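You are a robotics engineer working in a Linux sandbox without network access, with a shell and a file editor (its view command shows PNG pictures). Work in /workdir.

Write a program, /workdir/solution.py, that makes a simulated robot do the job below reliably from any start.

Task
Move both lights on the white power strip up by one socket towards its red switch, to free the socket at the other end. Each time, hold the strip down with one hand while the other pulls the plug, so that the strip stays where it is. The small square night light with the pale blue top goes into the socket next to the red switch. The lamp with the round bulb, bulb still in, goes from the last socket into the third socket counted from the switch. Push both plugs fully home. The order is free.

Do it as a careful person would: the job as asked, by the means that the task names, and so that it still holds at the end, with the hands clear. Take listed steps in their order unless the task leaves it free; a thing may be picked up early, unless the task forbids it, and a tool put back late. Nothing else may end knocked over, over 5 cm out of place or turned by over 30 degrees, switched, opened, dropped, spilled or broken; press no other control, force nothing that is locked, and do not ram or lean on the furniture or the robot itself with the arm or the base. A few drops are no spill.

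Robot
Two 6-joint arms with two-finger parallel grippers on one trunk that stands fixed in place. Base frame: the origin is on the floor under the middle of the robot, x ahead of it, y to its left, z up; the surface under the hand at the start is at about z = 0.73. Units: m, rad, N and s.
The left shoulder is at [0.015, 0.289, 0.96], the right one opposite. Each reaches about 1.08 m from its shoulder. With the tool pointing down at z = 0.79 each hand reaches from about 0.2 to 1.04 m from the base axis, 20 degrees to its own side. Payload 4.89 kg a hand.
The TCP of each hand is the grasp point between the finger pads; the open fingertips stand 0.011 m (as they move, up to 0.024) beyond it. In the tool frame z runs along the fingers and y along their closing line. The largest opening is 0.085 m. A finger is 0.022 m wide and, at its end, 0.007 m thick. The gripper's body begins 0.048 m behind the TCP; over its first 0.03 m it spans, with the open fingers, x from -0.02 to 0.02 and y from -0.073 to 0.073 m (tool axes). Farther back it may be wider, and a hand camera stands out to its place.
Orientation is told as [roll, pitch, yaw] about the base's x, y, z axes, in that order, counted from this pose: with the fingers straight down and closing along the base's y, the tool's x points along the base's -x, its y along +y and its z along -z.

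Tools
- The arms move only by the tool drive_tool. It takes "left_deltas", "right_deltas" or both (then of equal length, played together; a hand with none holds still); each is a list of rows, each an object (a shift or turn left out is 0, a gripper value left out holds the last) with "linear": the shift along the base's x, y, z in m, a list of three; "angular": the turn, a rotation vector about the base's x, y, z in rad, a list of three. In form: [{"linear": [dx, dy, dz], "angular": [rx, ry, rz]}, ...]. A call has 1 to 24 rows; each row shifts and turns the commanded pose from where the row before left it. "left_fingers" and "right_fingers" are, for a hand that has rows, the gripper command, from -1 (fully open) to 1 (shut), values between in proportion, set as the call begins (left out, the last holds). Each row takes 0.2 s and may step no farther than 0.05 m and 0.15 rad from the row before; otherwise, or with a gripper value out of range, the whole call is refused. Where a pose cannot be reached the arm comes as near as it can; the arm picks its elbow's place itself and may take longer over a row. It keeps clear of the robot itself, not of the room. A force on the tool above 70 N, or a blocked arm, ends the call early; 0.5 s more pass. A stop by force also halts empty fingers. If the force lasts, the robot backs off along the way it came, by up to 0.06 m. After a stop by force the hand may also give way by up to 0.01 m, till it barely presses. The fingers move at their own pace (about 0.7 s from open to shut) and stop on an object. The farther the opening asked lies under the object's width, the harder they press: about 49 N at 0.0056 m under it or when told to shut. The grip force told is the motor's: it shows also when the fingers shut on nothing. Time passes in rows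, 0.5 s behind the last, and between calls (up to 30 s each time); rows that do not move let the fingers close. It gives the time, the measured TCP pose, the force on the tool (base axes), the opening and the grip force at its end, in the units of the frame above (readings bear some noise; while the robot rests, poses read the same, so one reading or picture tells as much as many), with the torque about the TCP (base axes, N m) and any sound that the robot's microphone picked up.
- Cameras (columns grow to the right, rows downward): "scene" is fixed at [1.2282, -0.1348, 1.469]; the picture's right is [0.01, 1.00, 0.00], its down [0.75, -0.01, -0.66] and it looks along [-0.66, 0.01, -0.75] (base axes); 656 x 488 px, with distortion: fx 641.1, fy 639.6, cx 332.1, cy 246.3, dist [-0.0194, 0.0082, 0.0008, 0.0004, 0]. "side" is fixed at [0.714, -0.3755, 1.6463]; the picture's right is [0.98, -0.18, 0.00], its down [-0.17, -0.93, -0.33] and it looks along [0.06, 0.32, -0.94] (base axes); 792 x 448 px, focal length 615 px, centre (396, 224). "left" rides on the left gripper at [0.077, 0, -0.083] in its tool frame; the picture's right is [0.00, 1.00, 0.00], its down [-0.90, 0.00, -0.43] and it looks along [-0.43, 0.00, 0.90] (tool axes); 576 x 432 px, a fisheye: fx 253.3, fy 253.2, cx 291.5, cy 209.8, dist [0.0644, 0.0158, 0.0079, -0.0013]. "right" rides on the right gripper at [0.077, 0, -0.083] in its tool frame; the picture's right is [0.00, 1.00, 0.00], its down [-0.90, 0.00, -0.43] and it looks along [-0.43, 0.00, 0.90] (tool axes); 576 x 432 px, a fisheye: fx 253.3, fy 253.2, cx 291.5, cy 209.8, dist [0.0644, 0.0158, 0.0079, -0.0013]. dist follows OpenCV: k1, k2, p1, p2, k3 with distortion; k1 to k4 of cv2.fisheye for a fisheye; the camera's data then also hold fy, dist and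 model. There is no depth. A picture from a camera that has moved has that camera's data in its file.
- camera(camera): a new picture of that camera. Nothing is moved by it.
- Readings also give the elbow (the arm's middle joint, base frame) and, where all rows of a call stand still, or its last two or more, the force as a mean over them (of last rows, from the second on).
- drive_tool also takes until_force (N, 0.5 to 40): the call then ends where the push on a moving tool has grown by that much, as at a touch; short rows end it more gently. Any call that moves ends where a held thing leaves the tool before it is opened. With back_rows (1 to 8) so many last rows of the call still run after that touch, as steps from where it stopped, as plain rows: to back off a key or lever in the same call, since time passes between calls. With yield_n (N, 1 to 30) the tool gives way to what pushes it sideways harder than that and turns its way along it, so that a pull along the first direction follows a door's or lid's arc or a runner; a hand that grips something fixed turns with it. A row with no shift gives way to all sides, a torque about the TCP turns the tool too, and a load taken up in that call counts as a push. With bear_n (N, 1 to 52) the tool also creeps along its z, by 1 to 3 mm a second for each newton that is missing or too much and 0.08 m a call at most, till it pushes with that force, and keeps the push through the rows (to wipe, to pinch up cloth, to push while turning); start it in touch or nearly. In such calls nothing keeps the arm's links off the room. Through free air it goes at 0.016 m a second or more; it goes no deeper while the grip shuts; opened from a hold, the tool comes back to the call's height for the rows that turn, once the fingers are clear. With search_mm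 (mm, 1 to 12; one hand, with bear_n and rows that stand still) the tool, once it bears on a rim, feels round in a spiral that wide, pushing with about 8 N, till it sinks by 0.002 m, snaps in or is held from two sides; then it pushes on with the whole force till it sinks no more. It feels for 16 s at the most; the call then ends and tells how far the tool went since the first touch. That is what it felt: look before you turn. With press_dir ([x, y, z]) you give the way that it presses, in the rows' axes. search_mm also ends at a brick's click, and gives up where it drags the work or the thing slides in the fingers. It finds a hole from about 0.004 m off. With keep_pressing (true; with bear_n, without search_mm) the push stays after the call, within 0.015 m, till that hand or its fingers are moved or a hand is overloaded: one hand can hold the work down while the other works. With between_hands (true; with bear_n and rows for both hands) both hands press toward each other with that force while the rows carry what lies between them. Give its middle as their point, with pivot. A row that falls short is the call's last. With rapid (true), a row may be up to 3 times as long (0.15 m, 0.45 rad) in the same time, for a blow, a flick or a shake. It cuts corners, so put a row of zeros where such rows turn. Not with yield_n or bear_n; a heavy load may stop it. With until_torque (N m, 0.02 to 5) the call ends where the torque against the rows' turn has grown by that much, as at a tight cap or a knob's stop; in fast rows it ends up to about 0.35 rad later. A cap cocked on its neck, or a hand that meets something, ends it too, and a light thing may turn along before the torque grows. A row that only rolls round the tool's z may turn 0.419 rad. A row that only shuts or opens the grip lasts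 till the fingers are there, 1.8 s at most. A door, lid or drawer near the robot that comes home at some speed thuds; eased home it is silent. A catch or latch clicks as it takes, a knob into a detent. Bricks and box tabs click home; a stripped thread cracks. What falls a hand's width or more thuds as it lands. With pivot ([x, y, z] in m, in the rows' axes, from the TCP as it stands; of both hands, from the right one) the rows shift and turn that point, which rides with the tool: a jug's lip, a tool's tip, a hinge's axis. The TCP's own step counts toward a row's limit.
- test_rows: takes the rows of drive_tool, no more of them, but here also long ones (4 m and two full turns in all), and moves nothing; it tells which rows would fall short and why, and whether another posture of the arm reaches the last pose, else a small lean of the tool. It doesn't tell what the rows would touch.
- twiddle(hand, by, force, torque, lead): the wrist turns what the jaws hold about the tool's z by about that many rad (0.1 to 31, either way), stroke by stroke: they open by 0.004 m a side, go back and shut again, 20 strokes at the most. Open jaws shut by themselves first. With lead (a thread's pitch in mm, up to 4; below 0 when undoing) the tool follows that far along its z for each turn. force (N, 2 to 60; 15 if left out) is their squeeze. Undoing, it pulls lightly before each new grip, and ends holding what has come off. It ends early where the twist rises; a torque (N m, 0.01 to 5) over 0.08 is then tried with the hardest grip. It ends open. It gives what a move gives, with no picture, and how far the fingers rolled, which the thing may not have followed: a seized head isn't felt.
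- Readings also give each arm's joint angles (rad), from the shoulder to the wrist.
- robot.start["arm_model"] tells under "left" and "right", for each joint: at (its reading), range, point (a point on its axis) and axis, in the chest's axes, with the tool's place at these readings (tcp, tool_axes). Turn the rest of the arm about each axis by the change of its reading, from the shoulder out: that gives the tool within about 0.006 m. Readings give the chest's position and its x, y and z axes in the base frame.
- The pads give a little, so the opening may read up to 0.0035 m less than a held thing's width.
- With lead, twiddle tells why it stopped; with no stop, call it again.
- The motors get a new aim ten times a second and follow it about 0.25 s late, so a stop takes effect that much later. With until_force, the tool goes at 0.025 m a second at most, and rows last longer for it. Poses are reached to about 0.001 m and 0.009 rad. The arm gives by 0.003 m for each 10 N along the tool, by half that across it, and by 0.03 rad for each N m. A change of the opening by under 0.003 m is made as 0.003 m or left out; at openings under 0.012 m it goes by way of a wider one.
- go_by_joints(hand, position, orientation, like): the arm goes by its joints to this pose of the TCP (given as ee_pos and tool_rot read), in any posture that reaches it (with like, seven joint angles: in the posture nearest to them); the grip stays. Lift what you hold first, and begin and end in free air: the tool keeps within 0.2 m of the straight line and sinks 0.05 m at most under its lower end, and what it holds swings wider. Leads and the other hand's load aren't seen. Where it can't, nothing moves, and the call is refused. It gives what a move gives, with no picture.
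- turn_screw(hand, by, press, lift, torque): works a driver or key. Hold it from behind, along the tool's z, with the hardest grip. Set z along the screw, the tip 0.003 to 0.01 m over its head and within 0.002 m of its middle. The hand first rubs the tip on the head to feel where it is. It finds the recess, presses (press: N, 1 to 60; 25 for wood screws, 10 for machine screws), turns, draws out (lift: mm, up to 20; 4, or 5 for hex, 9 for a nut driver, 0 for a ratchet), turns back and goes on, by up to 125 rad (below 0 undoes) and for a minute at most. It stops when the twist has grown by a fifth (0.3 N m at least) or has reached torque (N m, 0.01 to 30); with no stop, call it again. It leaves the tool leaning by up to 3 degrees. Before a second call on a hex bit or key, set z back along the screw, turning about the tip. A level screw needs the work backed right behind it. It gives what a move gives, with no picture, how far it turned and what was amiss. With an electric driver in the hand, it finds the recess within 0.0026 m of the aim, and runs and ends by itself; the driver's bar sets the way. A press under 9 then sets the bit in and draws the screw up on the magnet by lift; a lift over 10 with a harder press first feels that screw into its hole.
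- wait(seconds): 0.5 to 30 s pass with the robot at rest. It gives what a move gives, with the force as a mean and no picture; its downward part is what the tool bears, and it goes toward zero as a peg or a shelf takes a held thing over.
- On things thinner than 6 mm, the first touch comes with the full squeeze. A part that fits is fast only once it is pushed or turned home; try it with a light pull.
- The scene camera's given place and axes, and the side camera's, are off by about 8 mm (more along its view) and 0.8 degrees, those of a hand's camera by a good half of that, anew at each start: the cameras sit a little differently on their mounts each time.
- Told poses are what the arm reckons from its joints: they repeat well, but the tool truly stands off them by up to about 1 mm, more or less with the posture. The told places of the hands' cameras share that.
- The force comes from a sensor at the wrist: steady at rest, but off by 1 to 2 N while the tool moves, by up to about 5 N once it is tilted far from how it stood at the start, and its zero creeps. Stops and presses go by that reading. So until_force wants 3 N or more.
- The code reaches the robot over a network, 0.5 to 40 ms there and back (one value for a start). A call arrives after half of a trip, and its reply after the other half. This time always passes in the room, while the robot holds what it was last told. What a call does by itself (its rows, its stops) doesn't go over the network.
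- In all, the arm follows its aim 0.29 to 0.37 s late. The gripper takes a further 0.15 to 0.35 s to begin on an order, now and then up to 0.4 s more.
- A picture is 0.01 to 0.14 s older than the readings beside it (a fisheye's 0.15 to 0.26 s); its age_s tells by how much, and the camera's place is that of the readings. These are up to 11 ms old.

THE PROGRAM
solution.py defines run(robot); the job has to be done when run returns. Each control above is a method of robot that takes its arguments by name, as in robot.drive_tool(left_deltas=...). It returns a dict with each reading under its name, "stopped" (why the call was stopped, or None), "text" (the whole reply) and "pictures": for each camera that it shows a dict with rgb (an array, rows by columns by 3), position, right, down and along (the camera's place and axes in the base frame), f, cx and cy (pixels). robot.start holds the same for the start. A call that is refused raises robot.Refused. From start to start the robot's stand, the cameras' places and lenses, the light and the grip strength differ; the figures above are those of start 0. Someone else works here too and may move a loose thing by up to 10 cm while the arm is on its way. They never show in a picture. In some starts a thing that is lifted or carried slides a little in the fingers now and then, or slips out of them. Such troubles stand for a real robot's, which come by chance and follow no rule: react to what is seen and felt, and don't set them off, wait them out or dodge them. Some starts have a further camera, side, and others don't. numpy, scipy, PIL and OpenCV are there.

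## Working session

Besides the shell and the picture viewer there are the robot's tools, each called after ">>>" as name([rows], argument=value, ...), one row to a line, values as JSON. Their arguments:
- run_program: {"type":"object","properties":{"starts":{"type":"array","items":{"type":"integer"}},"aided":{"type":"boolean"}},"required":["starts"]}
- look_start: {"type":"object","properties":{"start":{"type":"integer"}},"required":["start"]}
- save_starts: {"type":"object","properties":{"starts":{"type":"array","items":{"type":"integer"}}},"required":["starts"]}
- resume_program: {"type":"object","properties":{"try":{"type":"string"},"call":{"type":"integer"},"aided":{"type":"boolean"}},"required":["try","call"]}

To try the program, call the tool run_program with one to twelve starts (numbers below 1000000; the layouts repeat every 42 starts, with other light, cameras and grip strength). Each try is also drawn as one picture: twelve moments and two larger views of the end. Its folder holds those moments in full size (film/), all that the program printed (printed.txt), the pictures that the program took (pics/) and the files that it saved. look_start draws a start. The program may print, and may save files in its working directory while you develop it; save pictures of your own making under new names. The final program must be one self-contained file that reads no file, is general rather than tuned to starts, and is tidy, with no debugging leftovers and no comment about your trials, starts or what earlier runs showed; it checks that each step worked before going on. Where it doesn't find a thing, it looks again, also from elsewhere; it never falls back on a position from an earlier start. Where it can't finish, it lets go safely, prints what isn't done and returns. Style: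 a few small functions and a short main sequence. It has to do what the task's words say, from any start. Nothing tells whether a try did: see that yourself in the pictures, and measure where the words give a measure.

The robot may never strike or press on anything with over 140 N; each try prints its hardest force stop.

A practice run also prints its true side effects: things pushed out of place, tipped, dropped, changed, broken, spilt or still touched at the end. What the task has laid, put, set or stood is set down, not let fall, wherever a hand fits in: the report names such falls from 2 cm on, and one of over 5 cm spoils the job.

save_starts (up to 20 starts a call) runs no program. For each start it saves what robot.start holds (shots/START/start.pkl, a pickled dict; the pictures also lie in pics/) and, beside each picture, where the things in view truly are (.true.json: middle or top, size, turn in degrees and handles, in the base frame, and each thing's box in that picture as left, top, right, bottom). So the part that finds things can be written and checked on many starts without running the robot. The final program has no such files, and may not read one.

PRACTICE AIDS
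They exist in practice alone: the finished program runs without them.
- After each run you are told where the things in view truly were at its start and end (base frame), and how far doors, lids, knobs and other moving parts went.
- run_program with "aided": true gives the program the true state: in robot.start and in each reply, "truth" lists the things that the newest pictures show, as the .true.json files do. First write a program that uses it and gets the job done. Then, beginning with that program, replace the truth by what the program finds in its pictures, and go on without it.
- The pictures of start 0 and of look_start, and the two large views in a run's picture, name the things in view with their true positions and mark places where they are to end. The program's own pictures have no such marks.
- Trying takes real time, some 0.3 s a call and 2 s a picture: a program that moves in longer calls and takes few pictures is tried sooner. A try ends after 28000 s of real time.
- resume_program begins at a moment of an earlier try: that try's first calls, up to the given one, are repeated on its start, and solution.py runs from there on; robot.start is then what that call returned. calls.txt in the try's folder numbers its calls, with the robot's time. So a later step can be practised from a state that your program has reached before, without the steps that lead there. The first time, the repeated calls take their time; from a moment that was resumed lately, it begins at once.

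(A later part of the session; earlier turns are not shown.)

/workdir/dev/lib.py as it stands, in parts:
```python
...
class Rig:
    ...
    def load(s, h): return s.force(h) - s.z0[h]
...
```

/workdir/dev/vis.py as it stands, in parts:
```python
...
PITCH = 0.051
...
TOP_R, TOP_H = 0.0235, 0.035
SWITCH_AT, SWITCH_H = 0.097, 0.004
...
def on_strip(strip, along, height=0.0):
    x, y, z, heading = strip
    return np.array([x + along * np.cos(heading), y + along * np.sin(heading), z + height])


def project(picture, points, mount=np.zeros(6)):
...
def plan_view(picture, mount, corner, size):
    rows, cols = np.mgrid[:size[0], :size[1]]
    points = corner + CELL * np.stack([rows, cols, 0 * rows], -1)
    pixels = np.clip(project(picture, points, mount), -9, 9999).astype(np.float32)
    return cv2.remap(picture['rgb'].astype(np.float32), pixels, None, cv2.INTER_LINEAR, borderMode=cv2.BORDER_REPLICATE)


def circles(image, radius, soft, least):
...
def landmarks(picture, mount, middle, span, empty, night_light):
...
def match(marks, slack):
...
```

```bash
cd /workdir; cat dev/e6.py; echo ------; cat dev/e7.py; echo -----; cat dev/t2.py; echo ----; cat dev/geo.py; cat dev/show.py; cat dev/mont.py; ls runs; ls runs/009_start1
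```

```text
import sys, pickle
DATA = []
def snap(g, tag, c='right'):
    p = g.cam(c)
    DATA.append(dict(tag=tag, cam=c, pic=p, truth=g.last['truth'], read={k: v for k, v in g.r.items() if k not in ('pictures', 'truth', 'text')}))

def strip(g, tag):
    snap(g, tag)
    t = find(g.last, 'power strip')
    print(tag, t['centre'], t['yaw'])
    return np.array(t['centre']) + [0, 0, 0.02]

def transfer(g, name, a, b, RR, zg, wopen, hy, RL, up):
    c = strip(g, 'begin')
    tip = RL @ [0.011, 0, 0.024]
    hold = c + [0, hy, 0] - tip
    grip = c + [0, a, zg]
    g.go(right=(grip - RR[:, 2] * 0.10 + [0, 0, up], RR), left=(hold + [0, 0.1, 0.14], RL), extra={'right_fingers': 1 - 2 * wopen / 0.085, 'left_fingers': 1})
    g.go(right=(grip - RR[:, 2] * 0.07, RR))
    c = strip(g, 'pre')
    hold = c + [0, hy, 0] - tip
    grip = c + [0, a, zg]
    g.go(left=(hold + [0, 0.02, 0.05], RL))
    g.go(right=(grip, RR), left=(hold + [0, 0, 0.008], RL), step=0.012); g.show('around')
    if g.r['stopped']: return
    g.zero('left'); g.zero('right')
    g.shift('left', [0, 0, -0.015], 6, until_force=4); g.show('touch', ['left'])
    g.press('left', 55)
    g.grip('right', 0, 3); g.show('grip')
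    snap(g, 'grip')
    p0 = g.pos('right')
    for i in range(30):
        f = g.load('right')
        g.shift('right', [f[0] * 0.0002, f[1] * 0.0002, 0.0015 if f[2] < -10 else 0.003], 1); g.show('pull')
        if g.pos('right')[2] - p0[2] > 0.009 and g.load('right')[2] > -4: break
        if g.pos('right')[2] - p0[2] > 0.018 or g.r['right_opening'] < 0.03: return
    g.shift('right', [0, 0, p0[2] + 0.042 - g.pos('right')[2]], 3); g.show('out')
    snap(g, 'out')
    g.press('left', 2, 'ease', 0.01)
    g.shift('left', [0, 0, 0.04], 2)
    g.shift('left', [0, 0.1, 0.0], 3); g.show('away')
    c2 = strip(g, 'away')
    t = np.array(find(g.last, name)['centre'])
    g.shift('right', [c2[0] - t[0], c2[1] + b - t[1], 0], 3); g.show('over', ['right'])
    snap(g, 'over'); snap(g, 'over', 'left')
    if g.r['right_opening'] < 0.03: return
    g.zero('right')
    g.shift('right', [0, 0, -0.045], 15, until_force=4); g.show('down', ['right'])
    for i in range(20):
        f = g.load('right')
        g.shift('right', [f[0] * 0.0002, f[1] * 0.0002, -0.0025], 1); g.show('push', ['right'])
        if g.force('right')[2] > 42 or g.pos('right')[2] < p0[2] - 0.003: break
    snap(g, 'home')
    g.press('right', 2, 'ease', 0.01)
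    g.grip('right', g.r['right_opening'] + 0.01); g.show('open', ['right'])
    g.shift('right', -RR[:, 2] * 0.09, 4); g.show('back', ['right'])
    snap(g, 'back')
    return True

def run(robot):
    sys.stdout = open('log.txt', 'w')
    g = Rig(robot)
    try:
        c = np.array(find(robot.start, 'power strip')['centre']) + [0, 0, 0.02]
        g.go(right=(np.r_[g.pos('right')[:2], 1.0], None), left=(np.r_[g.pos('left')[:2], 1.0], None))
        for phi in (-75, 75, 0):
            R = lean(10, 12) @ Rot.from_euler('z', phi, degrees=True).as_matrix()
            g.go(right=(c - 0.18 * R[:, 2], R)); g.show('view', ['right'])
            c = strip(g, f'view{phi}')
        if transfer(g, 'plug-in night light', 0, 0.051, lean(0, 30), 0.029, 0.062, 0.076, lean(-80, 35), 0.04):
            g.shift('right', [-0.06, 0, 0.0], 3)
            if transfer(g, 'plug-in lamp holder', -0.102, -0.051, lean(25, 55), 0.032, 0.066, -0.0255, lean(-65, 36), 0.0):
                g.shift('right', [-0.03, 0, 0.13], 4)
                R = lean(10, 12)
                g.go(right=(c - 0.18 * R[:, 2], R)); snap(g, 'end')
    finally:
        pickle.dump(DATA, open('data.pkl', 'wb'))
        sys.stdout.flush()
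------
import sys, pickle
def run(robot):
    sys.stdout = open('log.txt', 'w')
    g = Rig(robot)
    c = np.array(find(robot.start, 'power strip')['centre']) + [0, 0, 0.02]
    g.go(right=(np.r_[g.pos('right')[:2], 1.0], None), left=(np.r_[g.pos('left')[:2], 1.0], None))
    RR, RL = lean(0, 30), lean(-80, 35)
    hold = c + [0, 0.076, 0] - RL @ [0.011, 0, 0.024]
    grip = c + [0, 0, 0.029]
    g.go(right=(grip - RR[:, 2] * 0.10 + [0, 0, 0.06], RR), left=(hold + [0, 0.1, 0.14], RL), extra={'right_fingers': -0.45, 'left_fingers': 1})
    g.go(right=(grip - RR[:, 2] * 0.07, RR), left=(hold + [0, 0.02, 0.05], RL)); g.cam('right')
    g.go(right=(grip, RR), left=(hold + [0, 0, 0.008], RL), step=0.012); g.show('around')
    g.zero('left'); g.zero('right')
    g.shift('left', [0, 0, -0.015], 6, until_force=4); g.show('touch', ['left'])
    g.press('left', 55)
    g.grip('right', 0, 3); g.show('grip')
    p0 = g.pos('right')
    for cap, a in ((14, 0.03), (14, 0.06), (18, 0.03), (18, 0.06), (18, 0.06), (22, 0.03), (22, 0.06), (26, 0.06), (30, 0.06)):
        for i in range(5):
            f = g.load('right')
            if f[2] < -cap + 1.5 or g.pos('right')[2] - p0[2] > 0.008: break
            g.shift('right', [f[0] * 0.0002, f[1] * 0.0002, min(0.004, (cap + f[2]) * 0.0003)], 1); g.show('pull', ['right'])
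        if g.pos('right')[2] - p0[2] > 0.008: break
        for rows in ([a], [-a, -a], [a]):
            g.drive(right_deltas=[{'angular': [w, 0, 0]} for w in rows], pivot=[0, 0, -0.05]); g.show(f'rock{cap}', ['right'])
        print('pivot')
    g.drive(right_deltas=[{}] * 2)
    g.go(right=(p0 + [0, 0, 0.016], RR)); g.show('out'); g.cam('right')
    for i in range(14):
        f = g.load('right')
        g.shift('right', [f[0] * 0.0002, f[1] * 0.0002, -0.0025], 1); g.show('push', ['right'])
        im = g.cam('right')['rgb'][255:290, 270:320].reshape(-1, 3).mean(0)
        print(im, [l for l in g.r['text'].split('\n') if 'sound' in l or 'hear' in l or 'click' in l])
        if g.force('right')[2] > 42: break
    sys.stdout.flush()
-----
import sys,pickle,time; sys.path.insert(0,'dev')
from vis import *
import vis
np.set_printoptions(precision=1,suppress=True,linewidth=200)
C=[(0.875,-0.13),(0.825,-0.18),(0.825,-0.13)]
for i in range(30):
    s=pickle.load(open(f'shots/{i}/start.pkl','rb'));o=[]
    for c in s['pictures']:
        t=time.time()
        m=landmarks(s['pictures'][c],np.zeros(6),np.array([0.7,0,0.77]),(0.4,0.6),(1,3),2)
        sc,p,u=match(m,0.007) if m else (0,None,[])
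        o.append(f"{c[:2]} {sc:.2f} n{len(u)} "+(f"{(np.array(p[:2])-C[i%3])*1e3} {np.degrees(p[2]):.0f}" if p else ''))
    print(i,' | '.join(o))
print(time.time()-t)
----
import numpy as np, cv2, pickle, glob, json
def project(pic, P):
    q = (np.asarray(P, float) - pic['position']) @ np.array([pic['right'], pic['down'], pic['along']]).T
    r = np.hypot(q[..., 0], q[..., 1]) + 1e-12
    d = pic.get('dist', np.zeros(5))
    if pic.get('model') == 'fisheye':
        a = np.arctan2(r, q[..., 2]); s = a * np.polyval([*d[3::-1], 1], a * a) / r
    else:
        a = r / q[..., 2]; s = (1 + d[0] * a**2 + d[1] * a**4) / q[..., 2]
    return q[..., :2] * s[..., None] * [pic['f'], pic.get('fy', pic['f'])] + [pic['cx'], pic['cy']]
def ortho(pic, c, z, L=0.16, W=0.05, res=0.00025):
    ys = np.arange(-L, L, res); xs = np.arange(-W, W, res)
    Y, X = np.meshgrid(ys, xs)
    uv = project(pic, np.stack([X + c[0], Y + c[1], X * 0 + z], -1)).astype(np.float32)
    return cv2.remap(pic['rgb'], uv[..., 0], uv[..., 1], cv2.INTER_CUBIC)
import pickle,sys,numpy as np,cv2
D=pickle.load(open(sys.argv[1]+'/data.pkl','rb'))
if len(sys.argv)<3: print([(i,e['tag'],e['cam']) for i,e in enumerate(D)]); sys.exit()
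cols=int(sys.argv[2]); ims=[D[int(i)]['pic']['rgb'][20:400,40:540] for i in sys.argv[3:]]
while len(ims)%cols: ims.append(ims[0]*0)
cv2.imwrite('pics/a.jpg',np.vstack([np.hstack(ims[k:k+cols]) for k in range(0,len(ims),cols)])[...,::-1],[1,92])
import sys
from PIL import Image
out,cols,scale=sys.argv[1],int(sys.argv[2]),float(sys.argv[3])
ims=[]
for a in sys.argv[4:]:
    f,*c=a.split(':')
    im=Image.open(f).convert('RGB')
    if c: im=im.crop(tuple(map(int,c[0].split(','))))
    ims.append(im.resize((int(im.width*scale),int(im.height*scale)),Image.LANCZOS))
w=max(i.width for i in ims);h=max(i.height for i in ims)
W=Image.new('RGB',(w*cols,h*((len(ims)+cols-1)//cols)))
for j,i in enumerate(ims): W.paste(i,(w*(j%cols),h*(j//cols)))
W.save(out,quality=90)
003_start0
004_start0
005_start0
006_start0
007_start0
008_start0
009_start1
009_start2
009_start3
009_start4
009_start5
009_start6
009_start7
009_start8
010_start5
calls.txt
data.pkl
film
film.png
log.txt
pics
printed.txt
solution.py
```

```bash
cd /workdir; python dev/show.py runs/009_start1 3 0 1 2 4 7 8 11 13 16; nproc; free -g
```

```text
2
               total        used        free      shared  buff/cache   available
Mem:               3           0           3           0           0           3
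Swap:              0           0           0
```

View /workdir/pics/a.jpg

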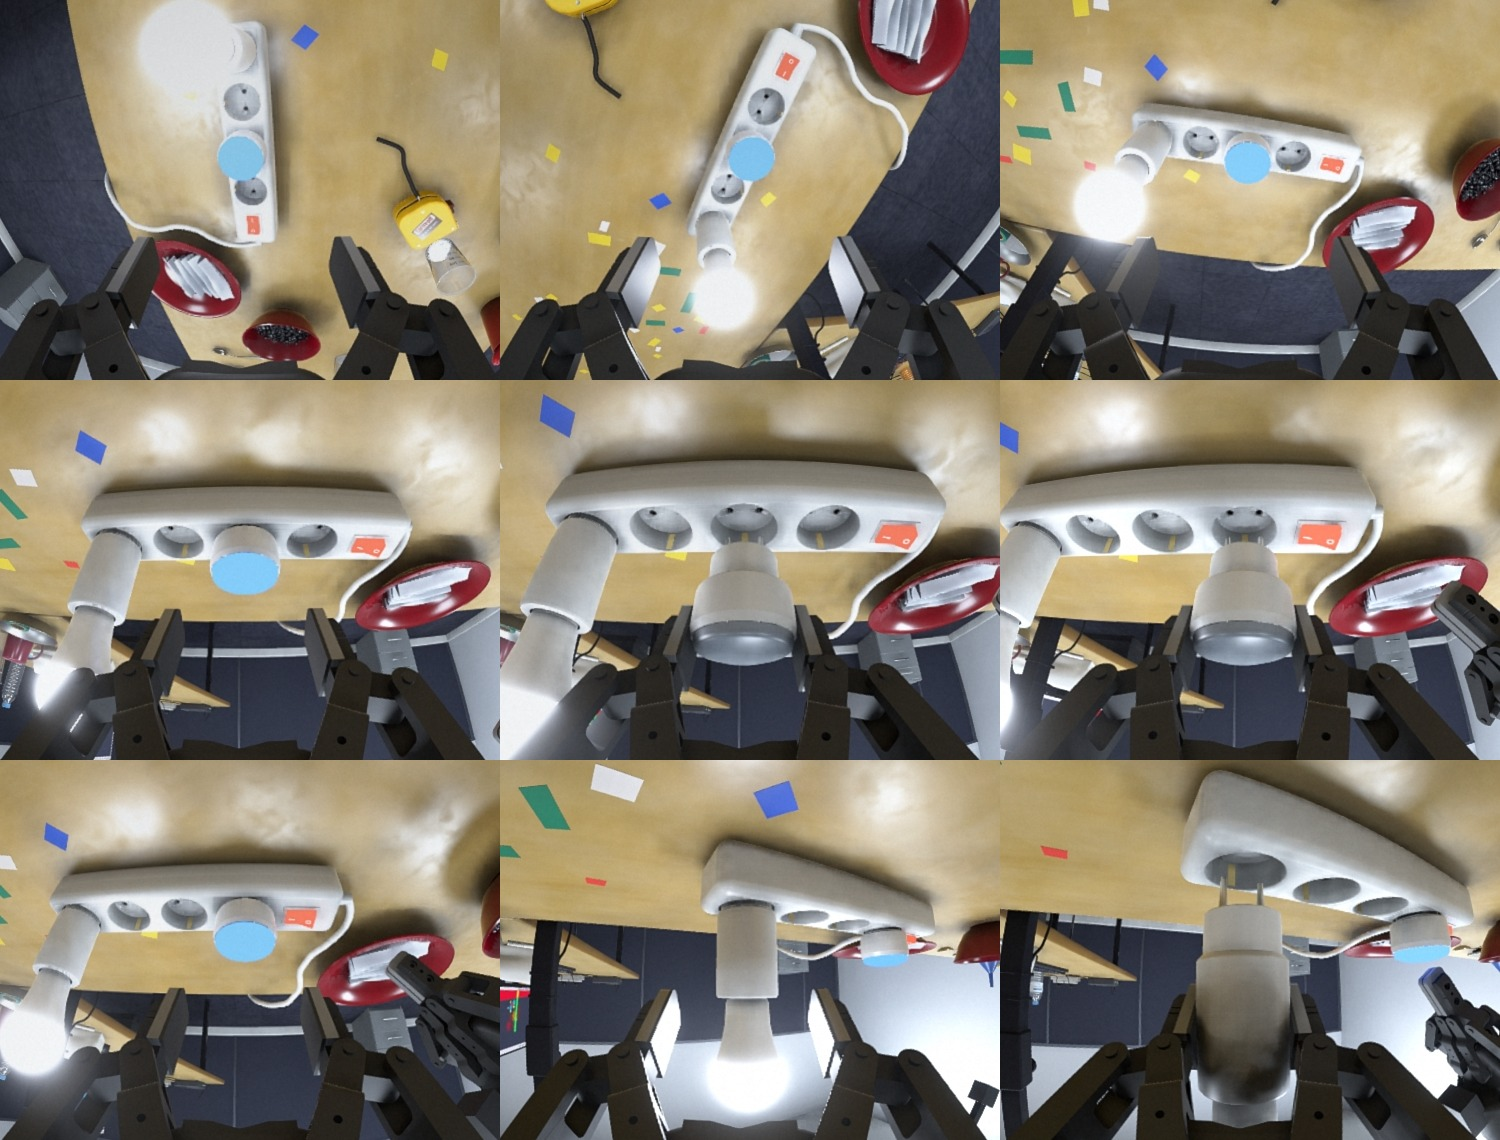

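```bash
cd /workdir; cat >> dev/vis.py <<'EOF'


def sight(picture, mount, near, span, empty, night_light, slack=0.005):
    marks = landmarks(picture, mount, near, span, empty, night_light)
    score, pose, used = match(marks, slack) if marks else (0, None, [])
    return score, pose, [(picture, a, h, project(picture, p, mount)) for a, h, p, _ in used]


def fit(seen, strip, mount, free_mount):
    def errors(v):
        m = v[4:] if free_mount else mount
        e = [project(pic, on_strip(v[:4], a, h), m) - px for pic, a, h, px in seen]
        return np.r_[np.ravel(e) / 0.7, (v[2] - strip[2]) / (0.002 if free_mount else 0.0005), (v[4:] - 0) / np.repeat([0.003, 0.007], 3)]
    r = least_squares(errors, np.r_[strip, mount], loss='soft_l1', x_scale=0.001)
    return r.x[:4], (r.x[4:] if free_mount else mount), r.fun[:2 * len(seen)] * 0.7
EOF
cat > dev/t3.py <<'EOF'
import sys,pickle,time; sys.path.insert(0,'dev')
from vis import *
import vis
np.set_printoptions(precision=1,suppress=True,linewidth=200)
def tr(e):
    t=[t for t in e['truth'] if t['name']=='power strip'][0]
    return np.r_[t['centre'][:2],t['centre'][2]+.02,np.radians(t['yaw'])]
def err(s,t):
    d=s-t; return f"[{d[0]*1e3:5.1f} {d[1]*1e3:5.1f} {d[2]*1e3:4.1f} {(np.degrees(d[3])+45)%90-45:5.2f}]"
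for n in range(1,9):
    D=pickle.load(open(f'runs/009_start{n}/data.pkl','rb'))
    mount=np.zeros(6); strip=tr(D[0]); strip[3]=np.pi/2; strip[:2]+=0.01
    for it in range(2):
        seen=[];cnt=[]
        for e in D[:3]:
            sc,p,u=sight(e['pic'],mount,strip[:3],(0.16,0.2),(1,3),2); seen+=u; cnt.append((len(u),round(float(sc),1)))
        strip,mount,res=fit(seen,strip,mount,True)
    print(n,cnt,err(strip,tr(D[0])),'mount',mount[:3]*1e3,np.degrees(mount[3:]),'rms %.2f'%np.sqrt(np.mean(res**2)))
    if len(sys.argv)>1: print(np.c_[[s[1]*1e3 for s in seen],res.reshape(-1,2)].T)
    o=[]
    for i,empty,nl in ((4,(1,3),2),(6,(1,2,3),0),(7,(1,2,3),0),(8,(1,2,3),0),(11,(2,3),1),(13,(2,3),1),(15,(2,3,4),1),(16,(2,3,4),1),(17,(2,3,4),1),(21,(2,4),1)):
        if i>=len(D) or (n==8 and i>4): break
        e=D[i]
        sc,p,u=sight(e['pic'],mount,strip[:3],(0.1,0.2),empty,nl)
        if len(u)<2: o.append(f"{i}{e['tag']} none"); continue
        s,_,res=fit(u,np.r_[p[:2],strip[2],p[2]],mount,False)
        o.append(f"{i}{e['tag']} n{len(u)} {sc:.1f} {err(s,tr(e))} {np.sqrt(np.mean(res**2)):.1f}")
    for k in range(0,len(o),5): print('    ',' | '.join(o[k:k+5]))
EOF
python dev/t3.py v
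```

```text
1 [(4, 2.1), (4, 2.3), (4, 2.3)] [ -0.8   0.7 -1.1 -0.11] mount [-4.2 -1.7  0.4] [-0.5 -0.4 -0.1] rms 0.72
[[ 97.    0.  -51.   51.   97.    0.  -51.   51.   97.    0.  -51.   51. ]
 [  0.3  -0.6   0.9   0.4  -0.4   0.6   0.   -0.2  -0.4  -0.2   0.1  -0.2]
 [ -0.2   1.1  -0.4  -0.5  -0.6   1.3  -0.7  -0.4   0.4   2.4  -0.5   0.1]]
     4pre n3 1.8 [  0.1   1.4 -0.9  0.29] 0.1 | 6out n4 1.8 [  0.3   1.0 -0.2  1.04] 2.1 | 7away n4 2.2 [  0.3   1.4  0.2  0.24] 0.4 | 8over n4 2.2 [  0.3   1.2  0.4  0.18] 0.3 | 11back n3 1.8 [ -0.0   0.3 -0.7  0.11] 0.5
     13pre n2 1.1 [  0.1   2.4 -1.1  0.74] 0.1 | 15out n3 1.5 [  0.2   2.1 -0.6  1.15] 0.4 | 16away n3 2.0 [  0.0   3.0 -0.5  0.85] 0.4 | 17over n3 1.8 [  0.3 -100.9  0.4  0.42] 0.4 | 21end n4 2.2 [ -1.1   1.0 -1.1  0.69] 0.8
2 [(3, 1.1), (4, 2.0), (4, 1.9)] [  0.1  -0.0  0.9 -0.83] mount [ 2.6 -0.6 -2.2] [-0.1  0.2  0. ] rms 0.81
[[ 51.    0.  -51.   97.    0.  -51.   51.   97.    0.  -51.   51. ]
 [  0.5  -0.5   0.4  -0.4   0.7  -0.5  -0.7  -0.7   0.1   0.5   0.1]
 [ -0.8  -0.4   0.1  -0.4   1.2  -0.4  -0.6   1.3   2.6   0.1  -0.1]]
     4pre n3 1.5 [ -0.3   0.9  1.4 -0.17] 0.8 | 6out n4 1.9 [  0.3   0.2  1.3  0.40] 1.7 | 7away n4 2.2 [  0.4   1.4  2.3 -0.54] 0.5 | 8over n4 1.9 [  0.3   0.6  1.3 -0.27] 0.3 | 11back n3 1.6 [  0.4   0.5  1.1  0.25] 0.2
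     13pre n2 0.9 [ -0.7 -100.9  0.9  0.01] 0.0 | 15out n3 1.6 [ -1.3   1.0  1.6  0.66] 0.5 | 16away n3 1.9 [ -0.7   1.3  1.6  0.34] 0.4 | 17over n3 1.9 [ -3.0 -101.7  2.2 -0.11] 0.3 | 21end n3 0.9 [ -3.1   0.2  0.7  0.06] 1.5
3 [(4, 2.1), (4, 2.2), (4, 2.2)] [ -0.3  -0.3 -2.0 -0.74] mount [-0.2 -4.2  0.7] [-0.2 -0.   0. ] rms 0.70
[[ 97.    0.  -51.   51.   97.    0.  -51.   51.   97.    0.  -51.   51. ]
 [  0.1  -0.7   0.6   0.1  -0.6   0.9   0.   -0.3  -0.4   0.2   0.1  -0. ]
 [ -0.1   1.2  -0.4  -0.4  -0.5   1.5  -0.2  -0.2   0.4   2.   -0.9  -0.1]]
     4pre n3 1.8 [  1.4   0.3 -1.6 -0.53] 0.5 | 6out n3 1.6 [  1.9  -0.6 -1.9 -0.59] 0.1 | 7away n4 2.2 [  0.7   0.7 -0.7 -0.50] 0.5 | 8over n4 2.2 [  1.0  -0.4 -1.5 -0.70] 0.5 | 11back n3 1.8 [ -0.1  -0.3 -1.7 -0.94] 0.3
     13pre n2 1.0 [  3.0   3.2 -2.0  0.40] 0.2 | 15out n3 1.5 [  0.7   1.5 -1.2  0.59] 0.7 | 16away n3 1.9 [  1.0 -100.0 -1.0  1.12] 0.5 | 17over n3 1.9 [ -0.2 -101.2 -0.5  0.54] 0.3 | 21end n4 1.9 [ -0.3   0.1 -2.2  0.27] 0.9
4 [(4, 2.2), (4, 2.2), (4, 2.2)] [  0.0  -0.5 -4.2  0.23] mount [ 1.1 -7.2  2.5] [-0.1  0.1  0. ] rms 0.76
[[ 97.    0.  -51.   51.   97.    0.  -51.   51.   97.    0.  -51.   51. ]
 [  0.3  -0.3   1.3   0.4  -0.2   1.1   0.4  -0.2  -0.9  -0.4  -0.3  -0.6]
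 [  0.2   1.3  -0.2  -0.2  -0.8   1.1  -0.7  -0.6   0.4   1.9  -0.9  -0.1]]
     4pre n3 1.8 [  1.6  -0.6 -4.3  0.76] 0.2 | 6out n4 1.8 [  2.3  -1.3 -3.7  1.36] 2.1 | 7away n4 2.2 [  2.1  -0.3 -3.1  0.48] 0.4 | 8over n4 2.2 [  2.4  -1.1 -3.1  0.51] 0.3 | 11back n3 1.8 [ -0.4  -1.6 -4.0  3.78] 1.1
     13pre n2 1.1 [  4.0   3.7 -4.2  1.70] 0.1 | 15out n3 1.5 [  1.8   1.3 -3.6  1.65] 0.5 | 16away n3 1.9 [  4.5 -99.4 -3.5  1.27] 0.5 | 17over n4 2.0 [  2.9   1.7 -3.6  1.10] 1.1 | 21end n4 2.1 [  0.6   0.3 -4.3  1.04] 0.7
5 [(4, 2.2), (4, 2.2), (4, 2.2)] [ -0.5   0.6 -1.7  0.17] mount [-1.5 -1.1  1.7] [-0.4 -0.1 -0. ] rms 0.86
[[ 97.    0.  -51.   51.   97.    0.  -51.   51.   97.    0.  -51.   51. ]
 [ -0.1  -0.3   1.3   0.4  -0.9   0.6   0.   -0.7  -0.4   0.1   0.3  -0. ]
 [ -0.2   0.6  -1.1  -1.   -1.2   1.2  -0.3  -0.7   1.    2.6  -0.1   0.5]]
     4pre n3 1.8 [  0.2   0.5 -1.8  0.27] 0.2 | 6out n4 1.9 [  1.5  -0.5 -1.3  1.07] 2.1 | 7away n4 2.3 [  1.0   0.9 -0.6  0.23] 0.4 | 8over n4 2.2 [  1.2  -0.2 -1.0  0.35] 0.3 | 11back n3 1.8 [ -0.1  -0.5 -1.6  3.61] 1.0
     13pre n2 1.0 [  2.8 -99.6 -1.8  0.62] 0.1 | 15out n3 1.5 [  3.0 -99.8 -1.5  1.31] 0.3 | 16away n3 1.9 [  0.3   1.9 -1.3  0.96] 0.4 | 17over n3 1.9 [  1.4 -101.9 -0.4  0.69] 0.3 | 21end n4 2.1 [ -2.3   0.5 -1.9  0.95] 0.9
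6 [(4, 2.3), (4, 2.2), (4, 2.3)] [ -0.0   0.2  1.6 -0.33] mount [ -0.1  -3.9 -12. ] [-0.3  0.   0. ] rms 0.74
[[ 97.    0.  -51.   51.   97.    0.  -51.   51.   97.    0.  -51.   51. ]
 [ -0.   -1.    0.5   0.4  -0.2   0.7  -0.1  -0.3  -0.3  -0.    0.3  -0.1]
 [ -0.3   1.5  -0.   -0.4  -0.1   1.8  -0.4  -0.2  -0.1   2.1  -0.7  -0.3]]
     4pre n3 1.9 [ -0.1   0.9  2.0 -0.39] 0.3 | 6out n4 1.8 [  0.1   0.6  2.3  0.79] 2.2 | 7away n4 2.2 [  0.1   1.8  2.4 -0.14] 0.4 | 8over n4 2.2 [ -0.5   1.1  3.1 -0.21] 0.3 | 11back n3 1.8 [ -1.1   0.5  1.9  0.50] 0.3
     13pre n2 1.0 [ -0.9   1.1  1.5 -0.46] 0.2 | 15out n3 1.6 [ -0.1   1.0  1.7  0.36] 0.1 | 16away n3 2.0 [ -0.8   0.9  1.7  0.47] 0.2 | 17over n3 2.0 [  1.7 -101.3  2.0  0.48] 0.2 | 21end n4 2.2 [ -1.3   1.2  1.6  0.15] 0.8
7 [(4, 2.2), (4, 2.2), (4, 2.3)] [ -0.2   1.5 -0.7 -0.25] mount [-6.  -4.2 -0.5] [-0.4 -0.3 -0. ] rms 0.79
[[ 97.    0.  -51.   51.   97.    0.  -51.   51.   97.    0.  -51.   51. ]
 [  0.3  -0.5   0.9   0.5  -0.3   0.9  -0.1  -0.2  -0.6   0.    0.   -0.3]
 [ -0.4   1.5  -0.2  -0.5  -0.6   1.3  -0.5  -0.5   0.5   2.5  -0.3   0.1]]
     4pre n3 1.8 [ -0.2   1.9 -0.7 -0.21] 0.3 | 6out n4 1.8 [  0.6   1.6 -0.2  0.57] 2.2 | 7away n4 2.2 [  0.4   2.1  0.2 -0.21] 0.7 | 8over n4 2.2 [  0.5   1.7  0.4 -0.25] 0.5 | 11back n3 1.8 [ -2.5   1.2 -0.6  3.18] 1.0
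     13pre n2 1.1 [  1.7   3.3 -0.7  0.72] 0.0 | 15out n3 1.6 [  1.8 -99.7 -0.1  0.94] 0.5 | 16away n3 1.9 [  0.2   3.2  0.1  0.35] 0.4 | 17over n3 1.9 [  0.1   1.8  0.6 -0.13] 0.3 | 21end n4 1.9 [ -1.2   2.3 -0.9  0.49] 0.9
8 [(4, 2.2), (4, 2.3), (4, 2.3)] [ -0.1   0.6  0.0 -0.27] mount [-1.3 -0.5 -0.3] [-1.  -0.1 -0. ] rms 0.71
[[ 97.    0.  -51.   51.   97.    0.  -51.   51.   97.    0.  -51.   51. ]
 [  0.   -1.    0.6   0.4   0.    0.6   0.1  -0.1  -0.5  -0.4   0.2  -0.1]
 [ -0.    1.6  -0.   -0.2  -0.2   1.6  -0.4  -0.1  -0.2   1.6  -1.3  -0.6]]
     4pre n3 1.8 [  1.1   2.0  1.1  0.04] 0.6
```

```bash
cd /workdir; cat > dev/t4.py <<'EOF'
import sys,pickle,time; sys.path.insert(0,'dev')
from vis import *
import vis
np.set_printoptions(precision=2,suppress=True,linewidth=200)
def tr(e):
    t=[t for t in e['truth'] if t['name']=='power strip'][0]
    y=np.radians((t['yaw']-45)%90+45)
    return np.r_[t['centre'][:2],t['centre'][2]+.02,y]
obs=[];M=[]
for n in range(1,9):
    D=pickle.load(open(f'runs/009_start{n}/data.pkl','rb'))
    mount=np.zeros(6); strip=tr(D[0])
    for it in range(2):
        seen=[]
        for e in D[:3]: seen+=sight(e['pic'],mount,strip[:3],(0.16,0.2),(1,3),2)[2]
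        strip,mount,res=fit(seen,strip,mount,True)
    M.append(mount)
    for i,empty,nl in ((0,(1,3),2),(1,(1,3),2),(2,(1,3),2),(4,(1,3),2),(7,(1,2,3),0),(8,(1,2,3),0),(11,(2,3),1),(16,(2,3,4),1),(17,(2,3,4),1),(21,(2,4),1)):
        if i>=len(D) or (n==8 and i>4): break
        e=D[i]; t=tr(e)
        for a,h,p,s in landmarks(e['pic'],mount,strip[:3],(0.1,0.2),empty,nl):
            if np.linalg.norm(p[:2]-on_strip(t,a)[:2])<0.007:
                pic={k:v for k,v in e['pic'].items() if k!='rgb'}
                obs.append((n-1,i,pic,t,a,h,project(pic,p,mount)))
print(len(obs))
def res(v):
    top,sw,swa,swx,rim,pitch=v[:6]; o=[]
    for n,i,pic,t,a,h,px in obs:
        m=v[6+9*n:12+9*n]; off=v[12+9*n:15+9*n]
        if h==TOP_H: P=on_strip(t,a*pitch/PITCH,top)
        elif h==SWITCH_H: P=on_strip(t,swa,sw)+[swx,0,0]
        else: P=on_strip(t,a*pitch/PITCH,rim)
        o.append(project(pic,P+off,m)-px)
    pr=v[6:].reshape(8,9)/np.r_[[.004]*3,[.008]*3,[.0007]*3]*0.5
    return np.r_[np.ravel(o),pr.ravel()]
v0=np.r_[TOP_H,SWITCH_H,SWITCH_AT,0,0,PITCH,np.c_[M,np.zeros((8,3))].ravel()]
r=least_squares(res,v0,loss='soft_l1',f_scale=.7,x_scale=.001,max_nfev=12)
print('top sw swa swx rim pitch',r.x[:6]*1e3)
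P=r.x[6:].reshape(8,9); print(np.c_[P[:,:3]*1e3,np.degrees(P[:,3:6]),P[:,6:]*1e3])
R=r.fun[:2*len(obs)].reshape(-1,2)
keys=sorted({(o[1],round(o[4],3),o[5]) for o in obs})
for k in keys:
    s=[j for j,o in enumerate(obs) if (o[1],round(o[4],3),o[5])==k]; print(k,len(s),R[s].mean(0),R[s].std(0))
EOF
time python dev/t4.py; python - <<'EOF'
import json,glob
print({round([t for t in json.load(open(f))['things'] if t['name']=='power strip'][0]['centre'][2],4) if isinstance(json.load(open(f)),dict) else round([t for t in json.load(open(f)) if t['name']=='power strip'][0]['centre'][2],4) for f in glob.glob('/workdir/shots/*/pics/*scene*.true.json')})
EOF
```

```text
278
top sw swa swx rim pitch [29.65  4.44 96.6  -0.64 -0.17 50.81]
[[ -3.25   0.97  -0.24   0.07  -0.5   -0.27  -0.56   0.87  -0.36]
 [  3.32   2.18  -4.03   0.31   0.09   0.31   0.39   0.22   0.33]
 [ -0.08  -2.86   1.34   0.2   -0.09   0.42  -0.31  -0.08  -0.03]
 [  1.32  -6.6    4.52   0.17   0.11  -0.28  -0.51  -0.59  -0.86]
 [ -2.25   0.77   1.37  -0.01   0.05  -0.23  -0.27   0.47  -0.55]
 [  1.13  -1.02 -14.29   0.11  -0.23   0.06   0.6    0.53   0.42]
 [ -5.59  -2.43  -0.99   0.02  -0.35   0.14  -0.16   1.63   0.19]
 [  1.17   2.3   -2.17  -0.53  -0.62  -0.11   0.31   0.71   0.58]]
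(0, -0.051, 0.0) 8 [ 0.43 -0.09] [0.39 0.43]
(0, 0.0, 0.035) 8 [ 0.46 -0.31] [0.36 0.64]
(0, 0.051, 0.0) 8 [ 0.39 -0.4 ] [0.34 0.41]
(0, 0.097, 0.004) 7 [0.52 0.15] [0.21 0.32]
(1, -0.051, 0.0) 8 [ 0.49 -0.37] [0.14 0.27]
(1, 0.0, 0.035) 8 [ 0.11 -0.16] [0.11 0.27]
(1, 0.051, 0.0) 8 [ 0.   -0.46] [0.22 0.27]
(1, 0.097, 0.004) 8 [-0.37 -1.07] [0.33 0.27]
(2, -0.051, 0.0) 8 [ 0.23 -0.05] [0.37 0.36]
(2, 0.0, 0.035) 8 [0.19 0.15] [0.3  0.25]
(2, 0.051, 0.0) 8 [0.1  0.14] [0.4  0.33]
(2, 0.097, 0.004) 8 [0.06 0.35] [0.31 0.43]
(4, -0.051, 0.0) 8 [-0.27  0.69] [0.33 0.55]
(4, 0.0, 0.035) 6 [-0.09  0.38] [0.23 0.59]
(4, 0.051, 0.0) 8 [0.24 0.56] [0.29 0.63]
(4, 0.097, 0.004) 8 [-0.07  0.8 ] [0.65 0.72]
(7, -0.051, 0.0) 7 [-0.76 -0.11] [0.35 0.23]
(7, 0.0, 0.0) 7 [-0.66 -0.12] [0.42 0.23]
(7, 0.051, 0.0) 7 [-0.39 -0.09] [0.41 0.39]
(7, 0.097, 0.004) 7 [-0.66 -0.43] [0.28 0.28]
(8, -0.051, 0.0) 7 [-0.24 -0.21] [0.26 0.27]
(8, 0.0, 0.0) 7 [-0.03  0.  ] [0.22 0.26]
(8, 0.051, 0.0) 7 [ 0.19 -0.07] [0.31 0.25]
(8, 0.097, 0.004) 7 [ 0.02 -0.02] [0.53 0.67]
(11, -0.051, 0.0) 7 [0.51 0.06] [0.43 0.57]
(11, 0.0, 0.0) 7 [0.5 0.2] [0.47 0.57]
(11, 0.051, 0.035) 6 [0.2  0.11] [0.52 0.64]
(11, 0.097, 0.004) 7 [0.13 0.5 ] [0.43 0.77]
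(16, -0.102, 0.0) 7 [0.08 0.03] [0.52 0.23]
(16, -0.051, 0.0) 7 [-0.26  0.07] [0.33 0.17]
(16, 0.0, 0.0) 5 [-0.15  0.01] [0.2  0.27]
(17, -0.102, 0.0) 7 [ 0.38 -0.2 ] [0.51 0.44]
(17, -0.051, 0.0) 7 [ 0.33 -0.08] [0.35 0.16]
(17, 0.0, 0.0) 7 [ 0.3  -0.08] [0.38 0.29]
(17, 0.051, 0.035) 3 [ 0.55 -3.71] [0.85 0.66]
(21, -0.102, 0.0) 7 [-1.03  0.27] [0.35 1.01]
(21, 0.0, 0.0) 7 [-0.41  0.77] [0.29 0.84]
(21, 0.051, 0.035) 7 [-1.    0.95] [0.54 0.63]
(21, 0.097, 0.004) 6 [-0.5   0.84] [0.36 0.67]
{0.75}
real	0m9.799s
user	0m10.594s
sys	0m0.295s
```

```bash
cd /workdir
python - <<'EOF'
import re,numpy as np,glob
for f in sorted(glob.glob('/workdir/runs/009_*/log.txt'))[:7]:
    out=[];z0=None
    for l in open(f):
        m=re.match(r'(\w+) ([\d.]+) r \[(.*?)\] \[(.*?)\] F \[(.*?)\]',l)
        if not m: continue
        tag=m[1];p=np.array(m[3].split(),float);F=np.array(m[5].split(),float)
        if tag=='grip':
            z0=p[2]; out.append('\n  ')
        if tag in('pull','down','push'): out.append(f"{'|' if tag=='down' else ''}{(p[2]-z0)*1e3:.1f}:{F[2]:.0f}")
    print(f[-15:-8],' '.join(out))
EOF
head -c 1500 runs/009_start1/calls.txt; python - <<'EOF'
import pickle
D=pickle.load(open('/workdir/runs/009_start1/data.pkl','rb'))
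print(D[5]['read']); print({k:v for k,v in D[5]['pic'].items() if k!='rgb'})
EOF
```

```text
_start1 
   0.0:-5 0.0:-15 0.0:-20 2.0:-21 11.7:-4 12.5:4 |11.6:-1 11.6:2 11.5:8 8.7:7 6.6:8 6.0:10 5.5:14 4.4:16 4.3:21 2.2:20 0.3:22 0.3:26 0.1:31 -0.1:34 -0.2:38 -0.6:43 
   0.1:-1 0.1:-13 0.2:-15 -0.1:-21 1.7:-23 12.2:7 |12.1:-0 12.1:4 12.1:8 9.1:7 6.7:9 5.8:12 5.3:15 5.0:20 4.2:22 4.2:28 0.3:24 -0.2:30 -0.3:34 -0.3:38 -0.4:44
_start2 
   0.0:-3 0.0:-13 0.0:-18 3.0:-17 9.9:-2 |16.7:-0 14.7:0 13.2:2 12.3:5 11.6:8 8.2:6 6.2:8 5.7:11 5.4:13 4.7:17 3.8:20 0.4:18 0.1:23 -0.1:27 -0.1:30 -0.4:35 -0.5:38 -2.0:40 -4.2:40 
   0.0:-4 0.1:-11 2.1:-16 10.6:-6 12.5:2 |11.7:-1 12.1:4 11.7:7 8.3:5 6.5:5 6.1:11 5.2:14 4.7:19 0.6:14 0.1:18 0.1:22 0.0:28 -0.1:32 -0.3:37 -0.5:41 -0.9:45
_start3 
   0.0:-4 0.0:-13 0.1:-18 0.7:-22 3.1:-20 13.8:2 |11.4:1 11.4:3 11.3:8 8.8:7 6.5:8 6.0:11 5.5:14 5.0:17 4.1:19 4.1:24 1.9:23 0.1:26 0.0:29 -0.1:32 -0.3:35 -0.9:38 -3.0:39 -5.5:40 
   0.0:-7 0.0:-17 0.2:-20 2.3:-19 9.9:-7 13.7:-1 |11.7:0 11.7:2 10.4:6 8.3:7 6.4:7 5.7:12 5.1:14 3.9:19 3.1:19 0.3:19 0.0:26 -0.1:29 -0.1:34 -0.2:37 -0.4:40 -2.0:44
_start4 
   0.0:-4 0.1:-13 0.1:-21 1.4:-22 7.8:-8 13.9:-0 |12.1:-1 12.5:3 12.4:6 11.4:10 7.8:8 6.3:9 5.8:12 5.4:16 5.0:19 4.4:23 4.3:27 0.4:25 0.3:29 0.3:34 0.0:37 -0.2:40 -0.6:45 
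   0.0:-7 0.1:-11 0.4:-17 1.5:-21 3.9:-19 12.8:-2 |13.2:-2 12.7:2 11.8:5 9.1:5 6.8:5 5.8:11 5.5:13 4.2:17 4.2:21 2.0:19 0.1:22 0.0:26 0.0:33 0.0:37 -0.1:42
_start5 
   0.0:-5 0.0:-14 0.0:-20 0.0:-25 0.2:-28 2.6:-28 12.7:5 |12.1:0 12.1:3 12.0:8 10.6:9 7.7:8 6.4:10 5.8:13 5.8:18 4.5:20 4.5:25 4.3:28 2.3:28 0.2:30 0.1:35 0.1:38 -0.1:42 
   0.0:-1 0.1:-12 0.3:-18 3.5:-18 11.1:-2 |11.9:-1 12.4:4 12.1:7 8.4:7 6.8:7 6.3:11 5.5:16 5.0:19 4.3:21 0.2:19 0.2:25 0.2:31 0.2:34 0.1:40 0.0:44
_start6 
   0.0:-2 0.0:-10 0.0:-15 0.9:-20 3.0:-19 13.2:4 |15.5:-0 14.0:2 13.5:5 13.1:9 11.1:9 7.8:8 6.1:9 6.1:14 6.1:17 4.4:18 3.8:21 3.8:25 0.0:23 -0.4:26 -0.5:31 -0.6:34 -0.7:39 -0.8:42 -0.9:45 
   0.0:-2 0.0:-13 0.2:-20 1.2:-22 5.4:-11 13.2:6 |17.2:3 14.9:4 13.7:6 12.6:10 11.8:12 11.2:14 6.9:11 6.5:16 5.7:19 4.9:23 4.8:27 3.6:30 0.6:27 0.2:32 0.1:35 0.1:40 0.0:44
_start7 
   0.0:-5 0.1:-14 0.1:-18 1.7:-22 4.2:-19 13.8:2 |11.7:1 11.7:3 11.6:8 8.7:7 6.8:8 6.3:11 5.8:13 4.9:17 4.0:18 1.7:19 0.1:21 0.1:26 0.1:30 0.0:34 0.0:38 0.0:44 
   0.0:-4 0.0:-13 0.1:-21 0.1:-23 0.2:-34 3.5:-30 13.5:-2 |12.8:-1 12.8:3 12.6:7 11.1:9 7.6:9 6.4:11 6.3:15 5.5:17 5.5:23 5.1:26 3.1:27 0.2:27 0.2:33 0.1:38 0.1:43
1 1.6 s drive_tool
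2 4.7 s drive_tool
3 4.8 s camera
4 9.7 s drive_tool
5 9.7 s camera
6 12.7 s drive_tool
7 12.7 s camera
8 12.8 s camera
9 15.9 s drive_tool
10 17.0 s drive_tool
11 17.0 s camera
12 18.3 s drive_tool
13 20.2 s drive_tool
14 21.3 s drive_tool
15 22.4 s drive_tool
16 24.1 s drive_tool
17 25.1 s drive_tool
18 25.9 s drive_tool
19 26.9 s drive_tool
20 27.8 s drive_tool
21 28.6 s drive_tool
22 29.6 s drive_tool
23 31.4 s drive_tool
24 31.5 s camera
25 32.4 s drive_tool
26 33.3 s drive_tool
27 34.2 s drive_tool
28 35.1 s drive_tool
29 36.0 s drive_tool
30 37.8 s drive_tool
31 40.0 s drive_tool
32 40.1 s camera
33 41.0 s drive_tool
34 41.9 s drive_tool
35 42.8 s drive_tool
36 43.7 s drive_tool
37 44.8 s drive_tool
38 46.2 s drive_tool
39 46.3 s camera
40 48.5 s drive_tool
41 48.5 s camera
42 48.6 s camera
43 49.7 s drive_tool
44 52.6 s drive_tool
45 53.5 s drive_tool
46 54.4 s drive_tool
47 55.3 s drive_tool
48 56.2 s drive_tool
49 57.1 s drive_tool
50 58.0 s drive_tool
51 58.9 s drive_tool
52 59.8 s drive_tool
53 60.7 s drive_tool
54 61.6 s drive_tool
55 62.5 s drive_tool
56 63.4 s drive_tool
57 64.3 s drive_tool
58 65.2 s drive_tool
59 66.1 s drive_tool
60 66.2 s camera
61 67.1 s drive_tool
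62 68.0 s drive_tool
63 68.9 s drive_tool
64 69.8 s drive_tool
65 71.1 s drive_tool
66 72.6 s drive_tool
67 72.6 s camera
68 73.9 s drive_tool
69 73.9 s camera
70 76.6 s drive_tool
71 78.5 s drive_tool
72 78.5 s camera
73 80.0 s drive_tool
74 81.9 s drive_tool
75 83.0 s drive_{'stopped': None, 't': 31.4, 'left_ee_pos': [0.8232, -0.0983, 0.7954], 'left_tool_rot': [0.035, -0.646, -1.419], 'left_contact_force': [1.6, 0.4, 53.8], 'left_mean force': [1.72, 0.08, 53.82], 'left_wrist_torque': [-0.36, 0.05, 0.0], 'left_opening': 0.0, 'left_grip_force': 36.9, 'left_joint angles': [0.311, 1.11, 0.0, 0.984, 2.45, 1.021, -0.997], 'left_elbow': [0.4201, 0.2971, 1.1489], 'right_ee_pos': [0.8235, -0.1801, 0.8009], 'right_tool_rot': [0.0, -0.531, 0.0], 'right_contact_force': [0.2, -2.7, 2.0], 'right_mean force': [-0.02, -1.58, 1.29], 'right_wrist_torque': [-0.05, -0.06, -0.07], 'right_opening': 0.0487, 'right_grip_force': 45.4, 'right_joint angles': [0.161, 0.841, 0.0, 1.543, 2.906, 1.653, 0.14], 'right_elbow': [0.371, -0.3621, 1.243], "right joints allow a turn about the tool's z of": [2.793, -3.142], 'chest position': [-0.0016, 0.0001, 0.9597], 'chest axes': [[1.0, 0.0, 0.0015], [0.0, 1.0, -0.0001], [-0.0015, 0.0001, 1.0]]}
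{'position': array([ 0.7149, -0.1795,  0.8338]), 'right': array([ 4.e-04,  1.e+00, -4.e-04]), 'down': array([5.614e-01, 1.000e-04, 8.276e-01]), 'along': array([ 8.276e-01, -6.000e-04, -5.614e-01]), 'f': 253.3, 'cx': 291.5, 'cy': 209.8, 'fy': 253.2, 'dist': array([ 0.0644,  0.0158,  0.0079, -0.0013]), 'model': 'fisheye', 'age_s': 0.17}
```

```bash
cd /workdir; cat > dev/t5.py <<'EOF'
import sys,pickle,time; sys.path.insert(0,'dev')
from vis import *
np.set_printoptions(precision=2,suppress=True,linewidth=200)
def tr(e):
    t=[t for t in e['truth'] if t['name']=='power strip'][0]
    return np.r_[t['centre'][:2],t['centre'][2]+.02,np.radians((t['yaw']-45)%90+45)]
M=np.array([[-3.25,0.97,-0.24,0.07,-0.5,-0.27],[3.32,2.18,-4.03,0.31,0.09,0.31],[-0.08,-2.86,1.34,0.2,-0.09,0.42],[1.32,-6.6,4.52,0.17,0.11,-0.28],[-2.25,0.77,1.37,-0.01,0.05,-0.23],[1.13,-1.02,-14.29,0.11,-0.23,0.06],[-5.59,-2.43,-0.99,0.02,-0.35,0.14]])*np.r_[[1e-3]*3,[np.pi/180]*3]
Ds=[pickle.load(open(f'runs/009_start{n}/data.pkl','rb')) for n in range(1,8)]
for R in (0.022,0.0225,0.023,0.0235,0.024,0.0245):
    o=[]
    for i,a in ((0,0),(1,0),(2,0),(4,0),(11,.051),(21,.051),(16,.051)):
        s=[]
        for D,m in zip(Ds,M):
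            c=on_strip(tr(D[i]),a,0.030); v=plan_view(D[i]['pic'],m,c-[.05,.05,0],(101,101))
            f=circles(v@np.float32([1,-.5,-.5]),R,12,0.05); s.append([f[0][1],*(f[0][0]-50)])
        s=np.array(s); o.append(f"{s[:,0].min():.2f}/{s[:,0].mean():.2f} {s[:,1].mean():.1f},{s[:,2].mean():.1f}")
    print(R,' | '.join(o))
for R in (0.0185,0.019,0.0195,0.02,0.0205):
    o=[]
    for i,a in ((0,.051),(1,.051),(2,-.051),(4,.051),(7,0),(8,.051),(16,-.102),(17,-.051)):
        s=[]
        for D,m in zip(Ds,M):
            c=on_strip(tr(D[i]),a,0.0); v=plan_view(D[i]['pic'],m,c-[.035,.035,0],(71,71))
            f=circles(v.mean(-1),R,10,0.05); s.append([f[0][1],*(f[0][0]-35)])
        s=np.array(s); o.append(f"{s[:,0].min():.2f}/{s[:,0].mean():.2f} {s[:,1].mean():.1f},{s[:,2].mean():.1f}")
    print(R,' | '.join(o))
EOF
python dev/t5.py
```

```text
0.022 0.47/0.55 0.1,0.5 | 0.56/0.59 -0.5,0.4 | 0.54/0.57 -0.9,0.1 | 0.42/0.48 -2.6,0.4 | 0.42/0.46 -1.8,0.3 | 0.49/0.56 -2.1,0.4 | 0.24/0.33 -9.0,-17.6
0.0225 0.49/0.57 0.2,0.5 | 0.59/0.61 -0.4,0.4 | 0.56/0.60 -0.8,0.1 | 0.44/0.53 -1.9,0.4 | 0.44/0.52 -2.0,0.2 | 0.51/0.59 -2.0,0.5 | 0.24/0.33 -8.5,-16.4
0.023 0.49/0.58 0.2,0.6 | 0.59/0.62 -0.4,0.3 | 0.56/0.61 -0.7,0.1 | 0.47/0.57 -2.4,0.5 | 0.49/0.57 -1.6,0.2 | 0.51/0.60 -1.9,0.6 | 0.23/0.32 -7.8,-15.3
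0.0235 0.46/0.56 0.3,0.6 | 0.58/0.60 -0.3,0.3 | 0.54/0.60 -0.6,0.1 | 0.52/0.60 -2.1,0.5 | 0.54/0.61 -1.4,0.2 | 0.50/0.59 -1.8,0.7 | 0.22/0.31 -7.4,-14.4
0.024 0.42/0.53 0.3,0.7 | 0.54/0.56 -0.2,0.3 | 0.50/0.57 -0.5,0.1 | 0.55/0.61 -1.9,0.5 | 0.57/0.62 -1.2,0.2 | 0.46/0.56 -1.6,0.8 | 0.21/0.29 -6.8,-13.2
0.0245 0.37/0.48 0.3,0.9 | 0.49/0.51 -0.2,0.2 | 0.45/0.52 -0.4,0.1 | 0.57/0.60 -1.7,0.5 | 0.58/0.62 -1.1,0.2 | 0.42/0.52 -1.5,1.0 | 0.19/0.27 -6.5,-12.3
0.0185 0.50/0.57 0.1,0.9 | 0.60/0.62 -0.1,-0.2 | 0.44/0.56 -0.2,0.3 | 0.64/0.65 -1.4,-0.3 | 0.40/0.45 -0.9,1.0 | 0.42/0.45 -1.0,0.3 | 0.56/0.60 -0.7,0.6 | 0.55/0.59 -0.5,0.3
0.019 0.48/0.58 0.3,0.8 | 0.61/0.65 0.0,-0.2 | 0.42/0.58 -0.2,0.4 | 0.66/0.68 -1.2,-0.3 | 0.43/0.48 -0.5,0.8 | 0.44/0.47 -0.5,0.2 | 0.62/0.65 -0.5,0.6 | 0.62/0.64 -0.4,0.3
0.0195 0.44/0.57 0.4,0.7 | 0.58/0.65 0.1,-0.2 | 0.37/0.57 -0.3,0.4 | 0.63/0.67 -1.2,-0.2 | 0.45/0.49 -0.0,0.8 | 0.45/0.47 -0.1,0.1 | 0.65/0.67 -0.5,0.6 | 0.64/0.66 -0.3,0.4
0.02 0.37/0.53 0.5,0.5 | 0.51/0.60 0.1,-0.2 | 0.32/0.54 -0.4,0.3 | 0.55/0.61 -1.1,-0.2 | 0.45/0.48 0.4,0.7 | 0.44/0.46 0.3,0.0 | 0.63/0.65 -0.4,0.7 | 0.62/0.65 -0.2,0.5
0.0205 0.32/0.48 0.4,0.2 | 0.41/0.53 0.1,-0.2 | 0.28/0.47 -0.6,0.3 | 0.45/0.51 -1.2,-0.1 | 0.43/0.46 0.9,0.8 | 0.40/0.42 0.8,-0.1 | 0.57/0.60 -0.5,0.8 | 0.57/0.60 -0.3,0.6
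```

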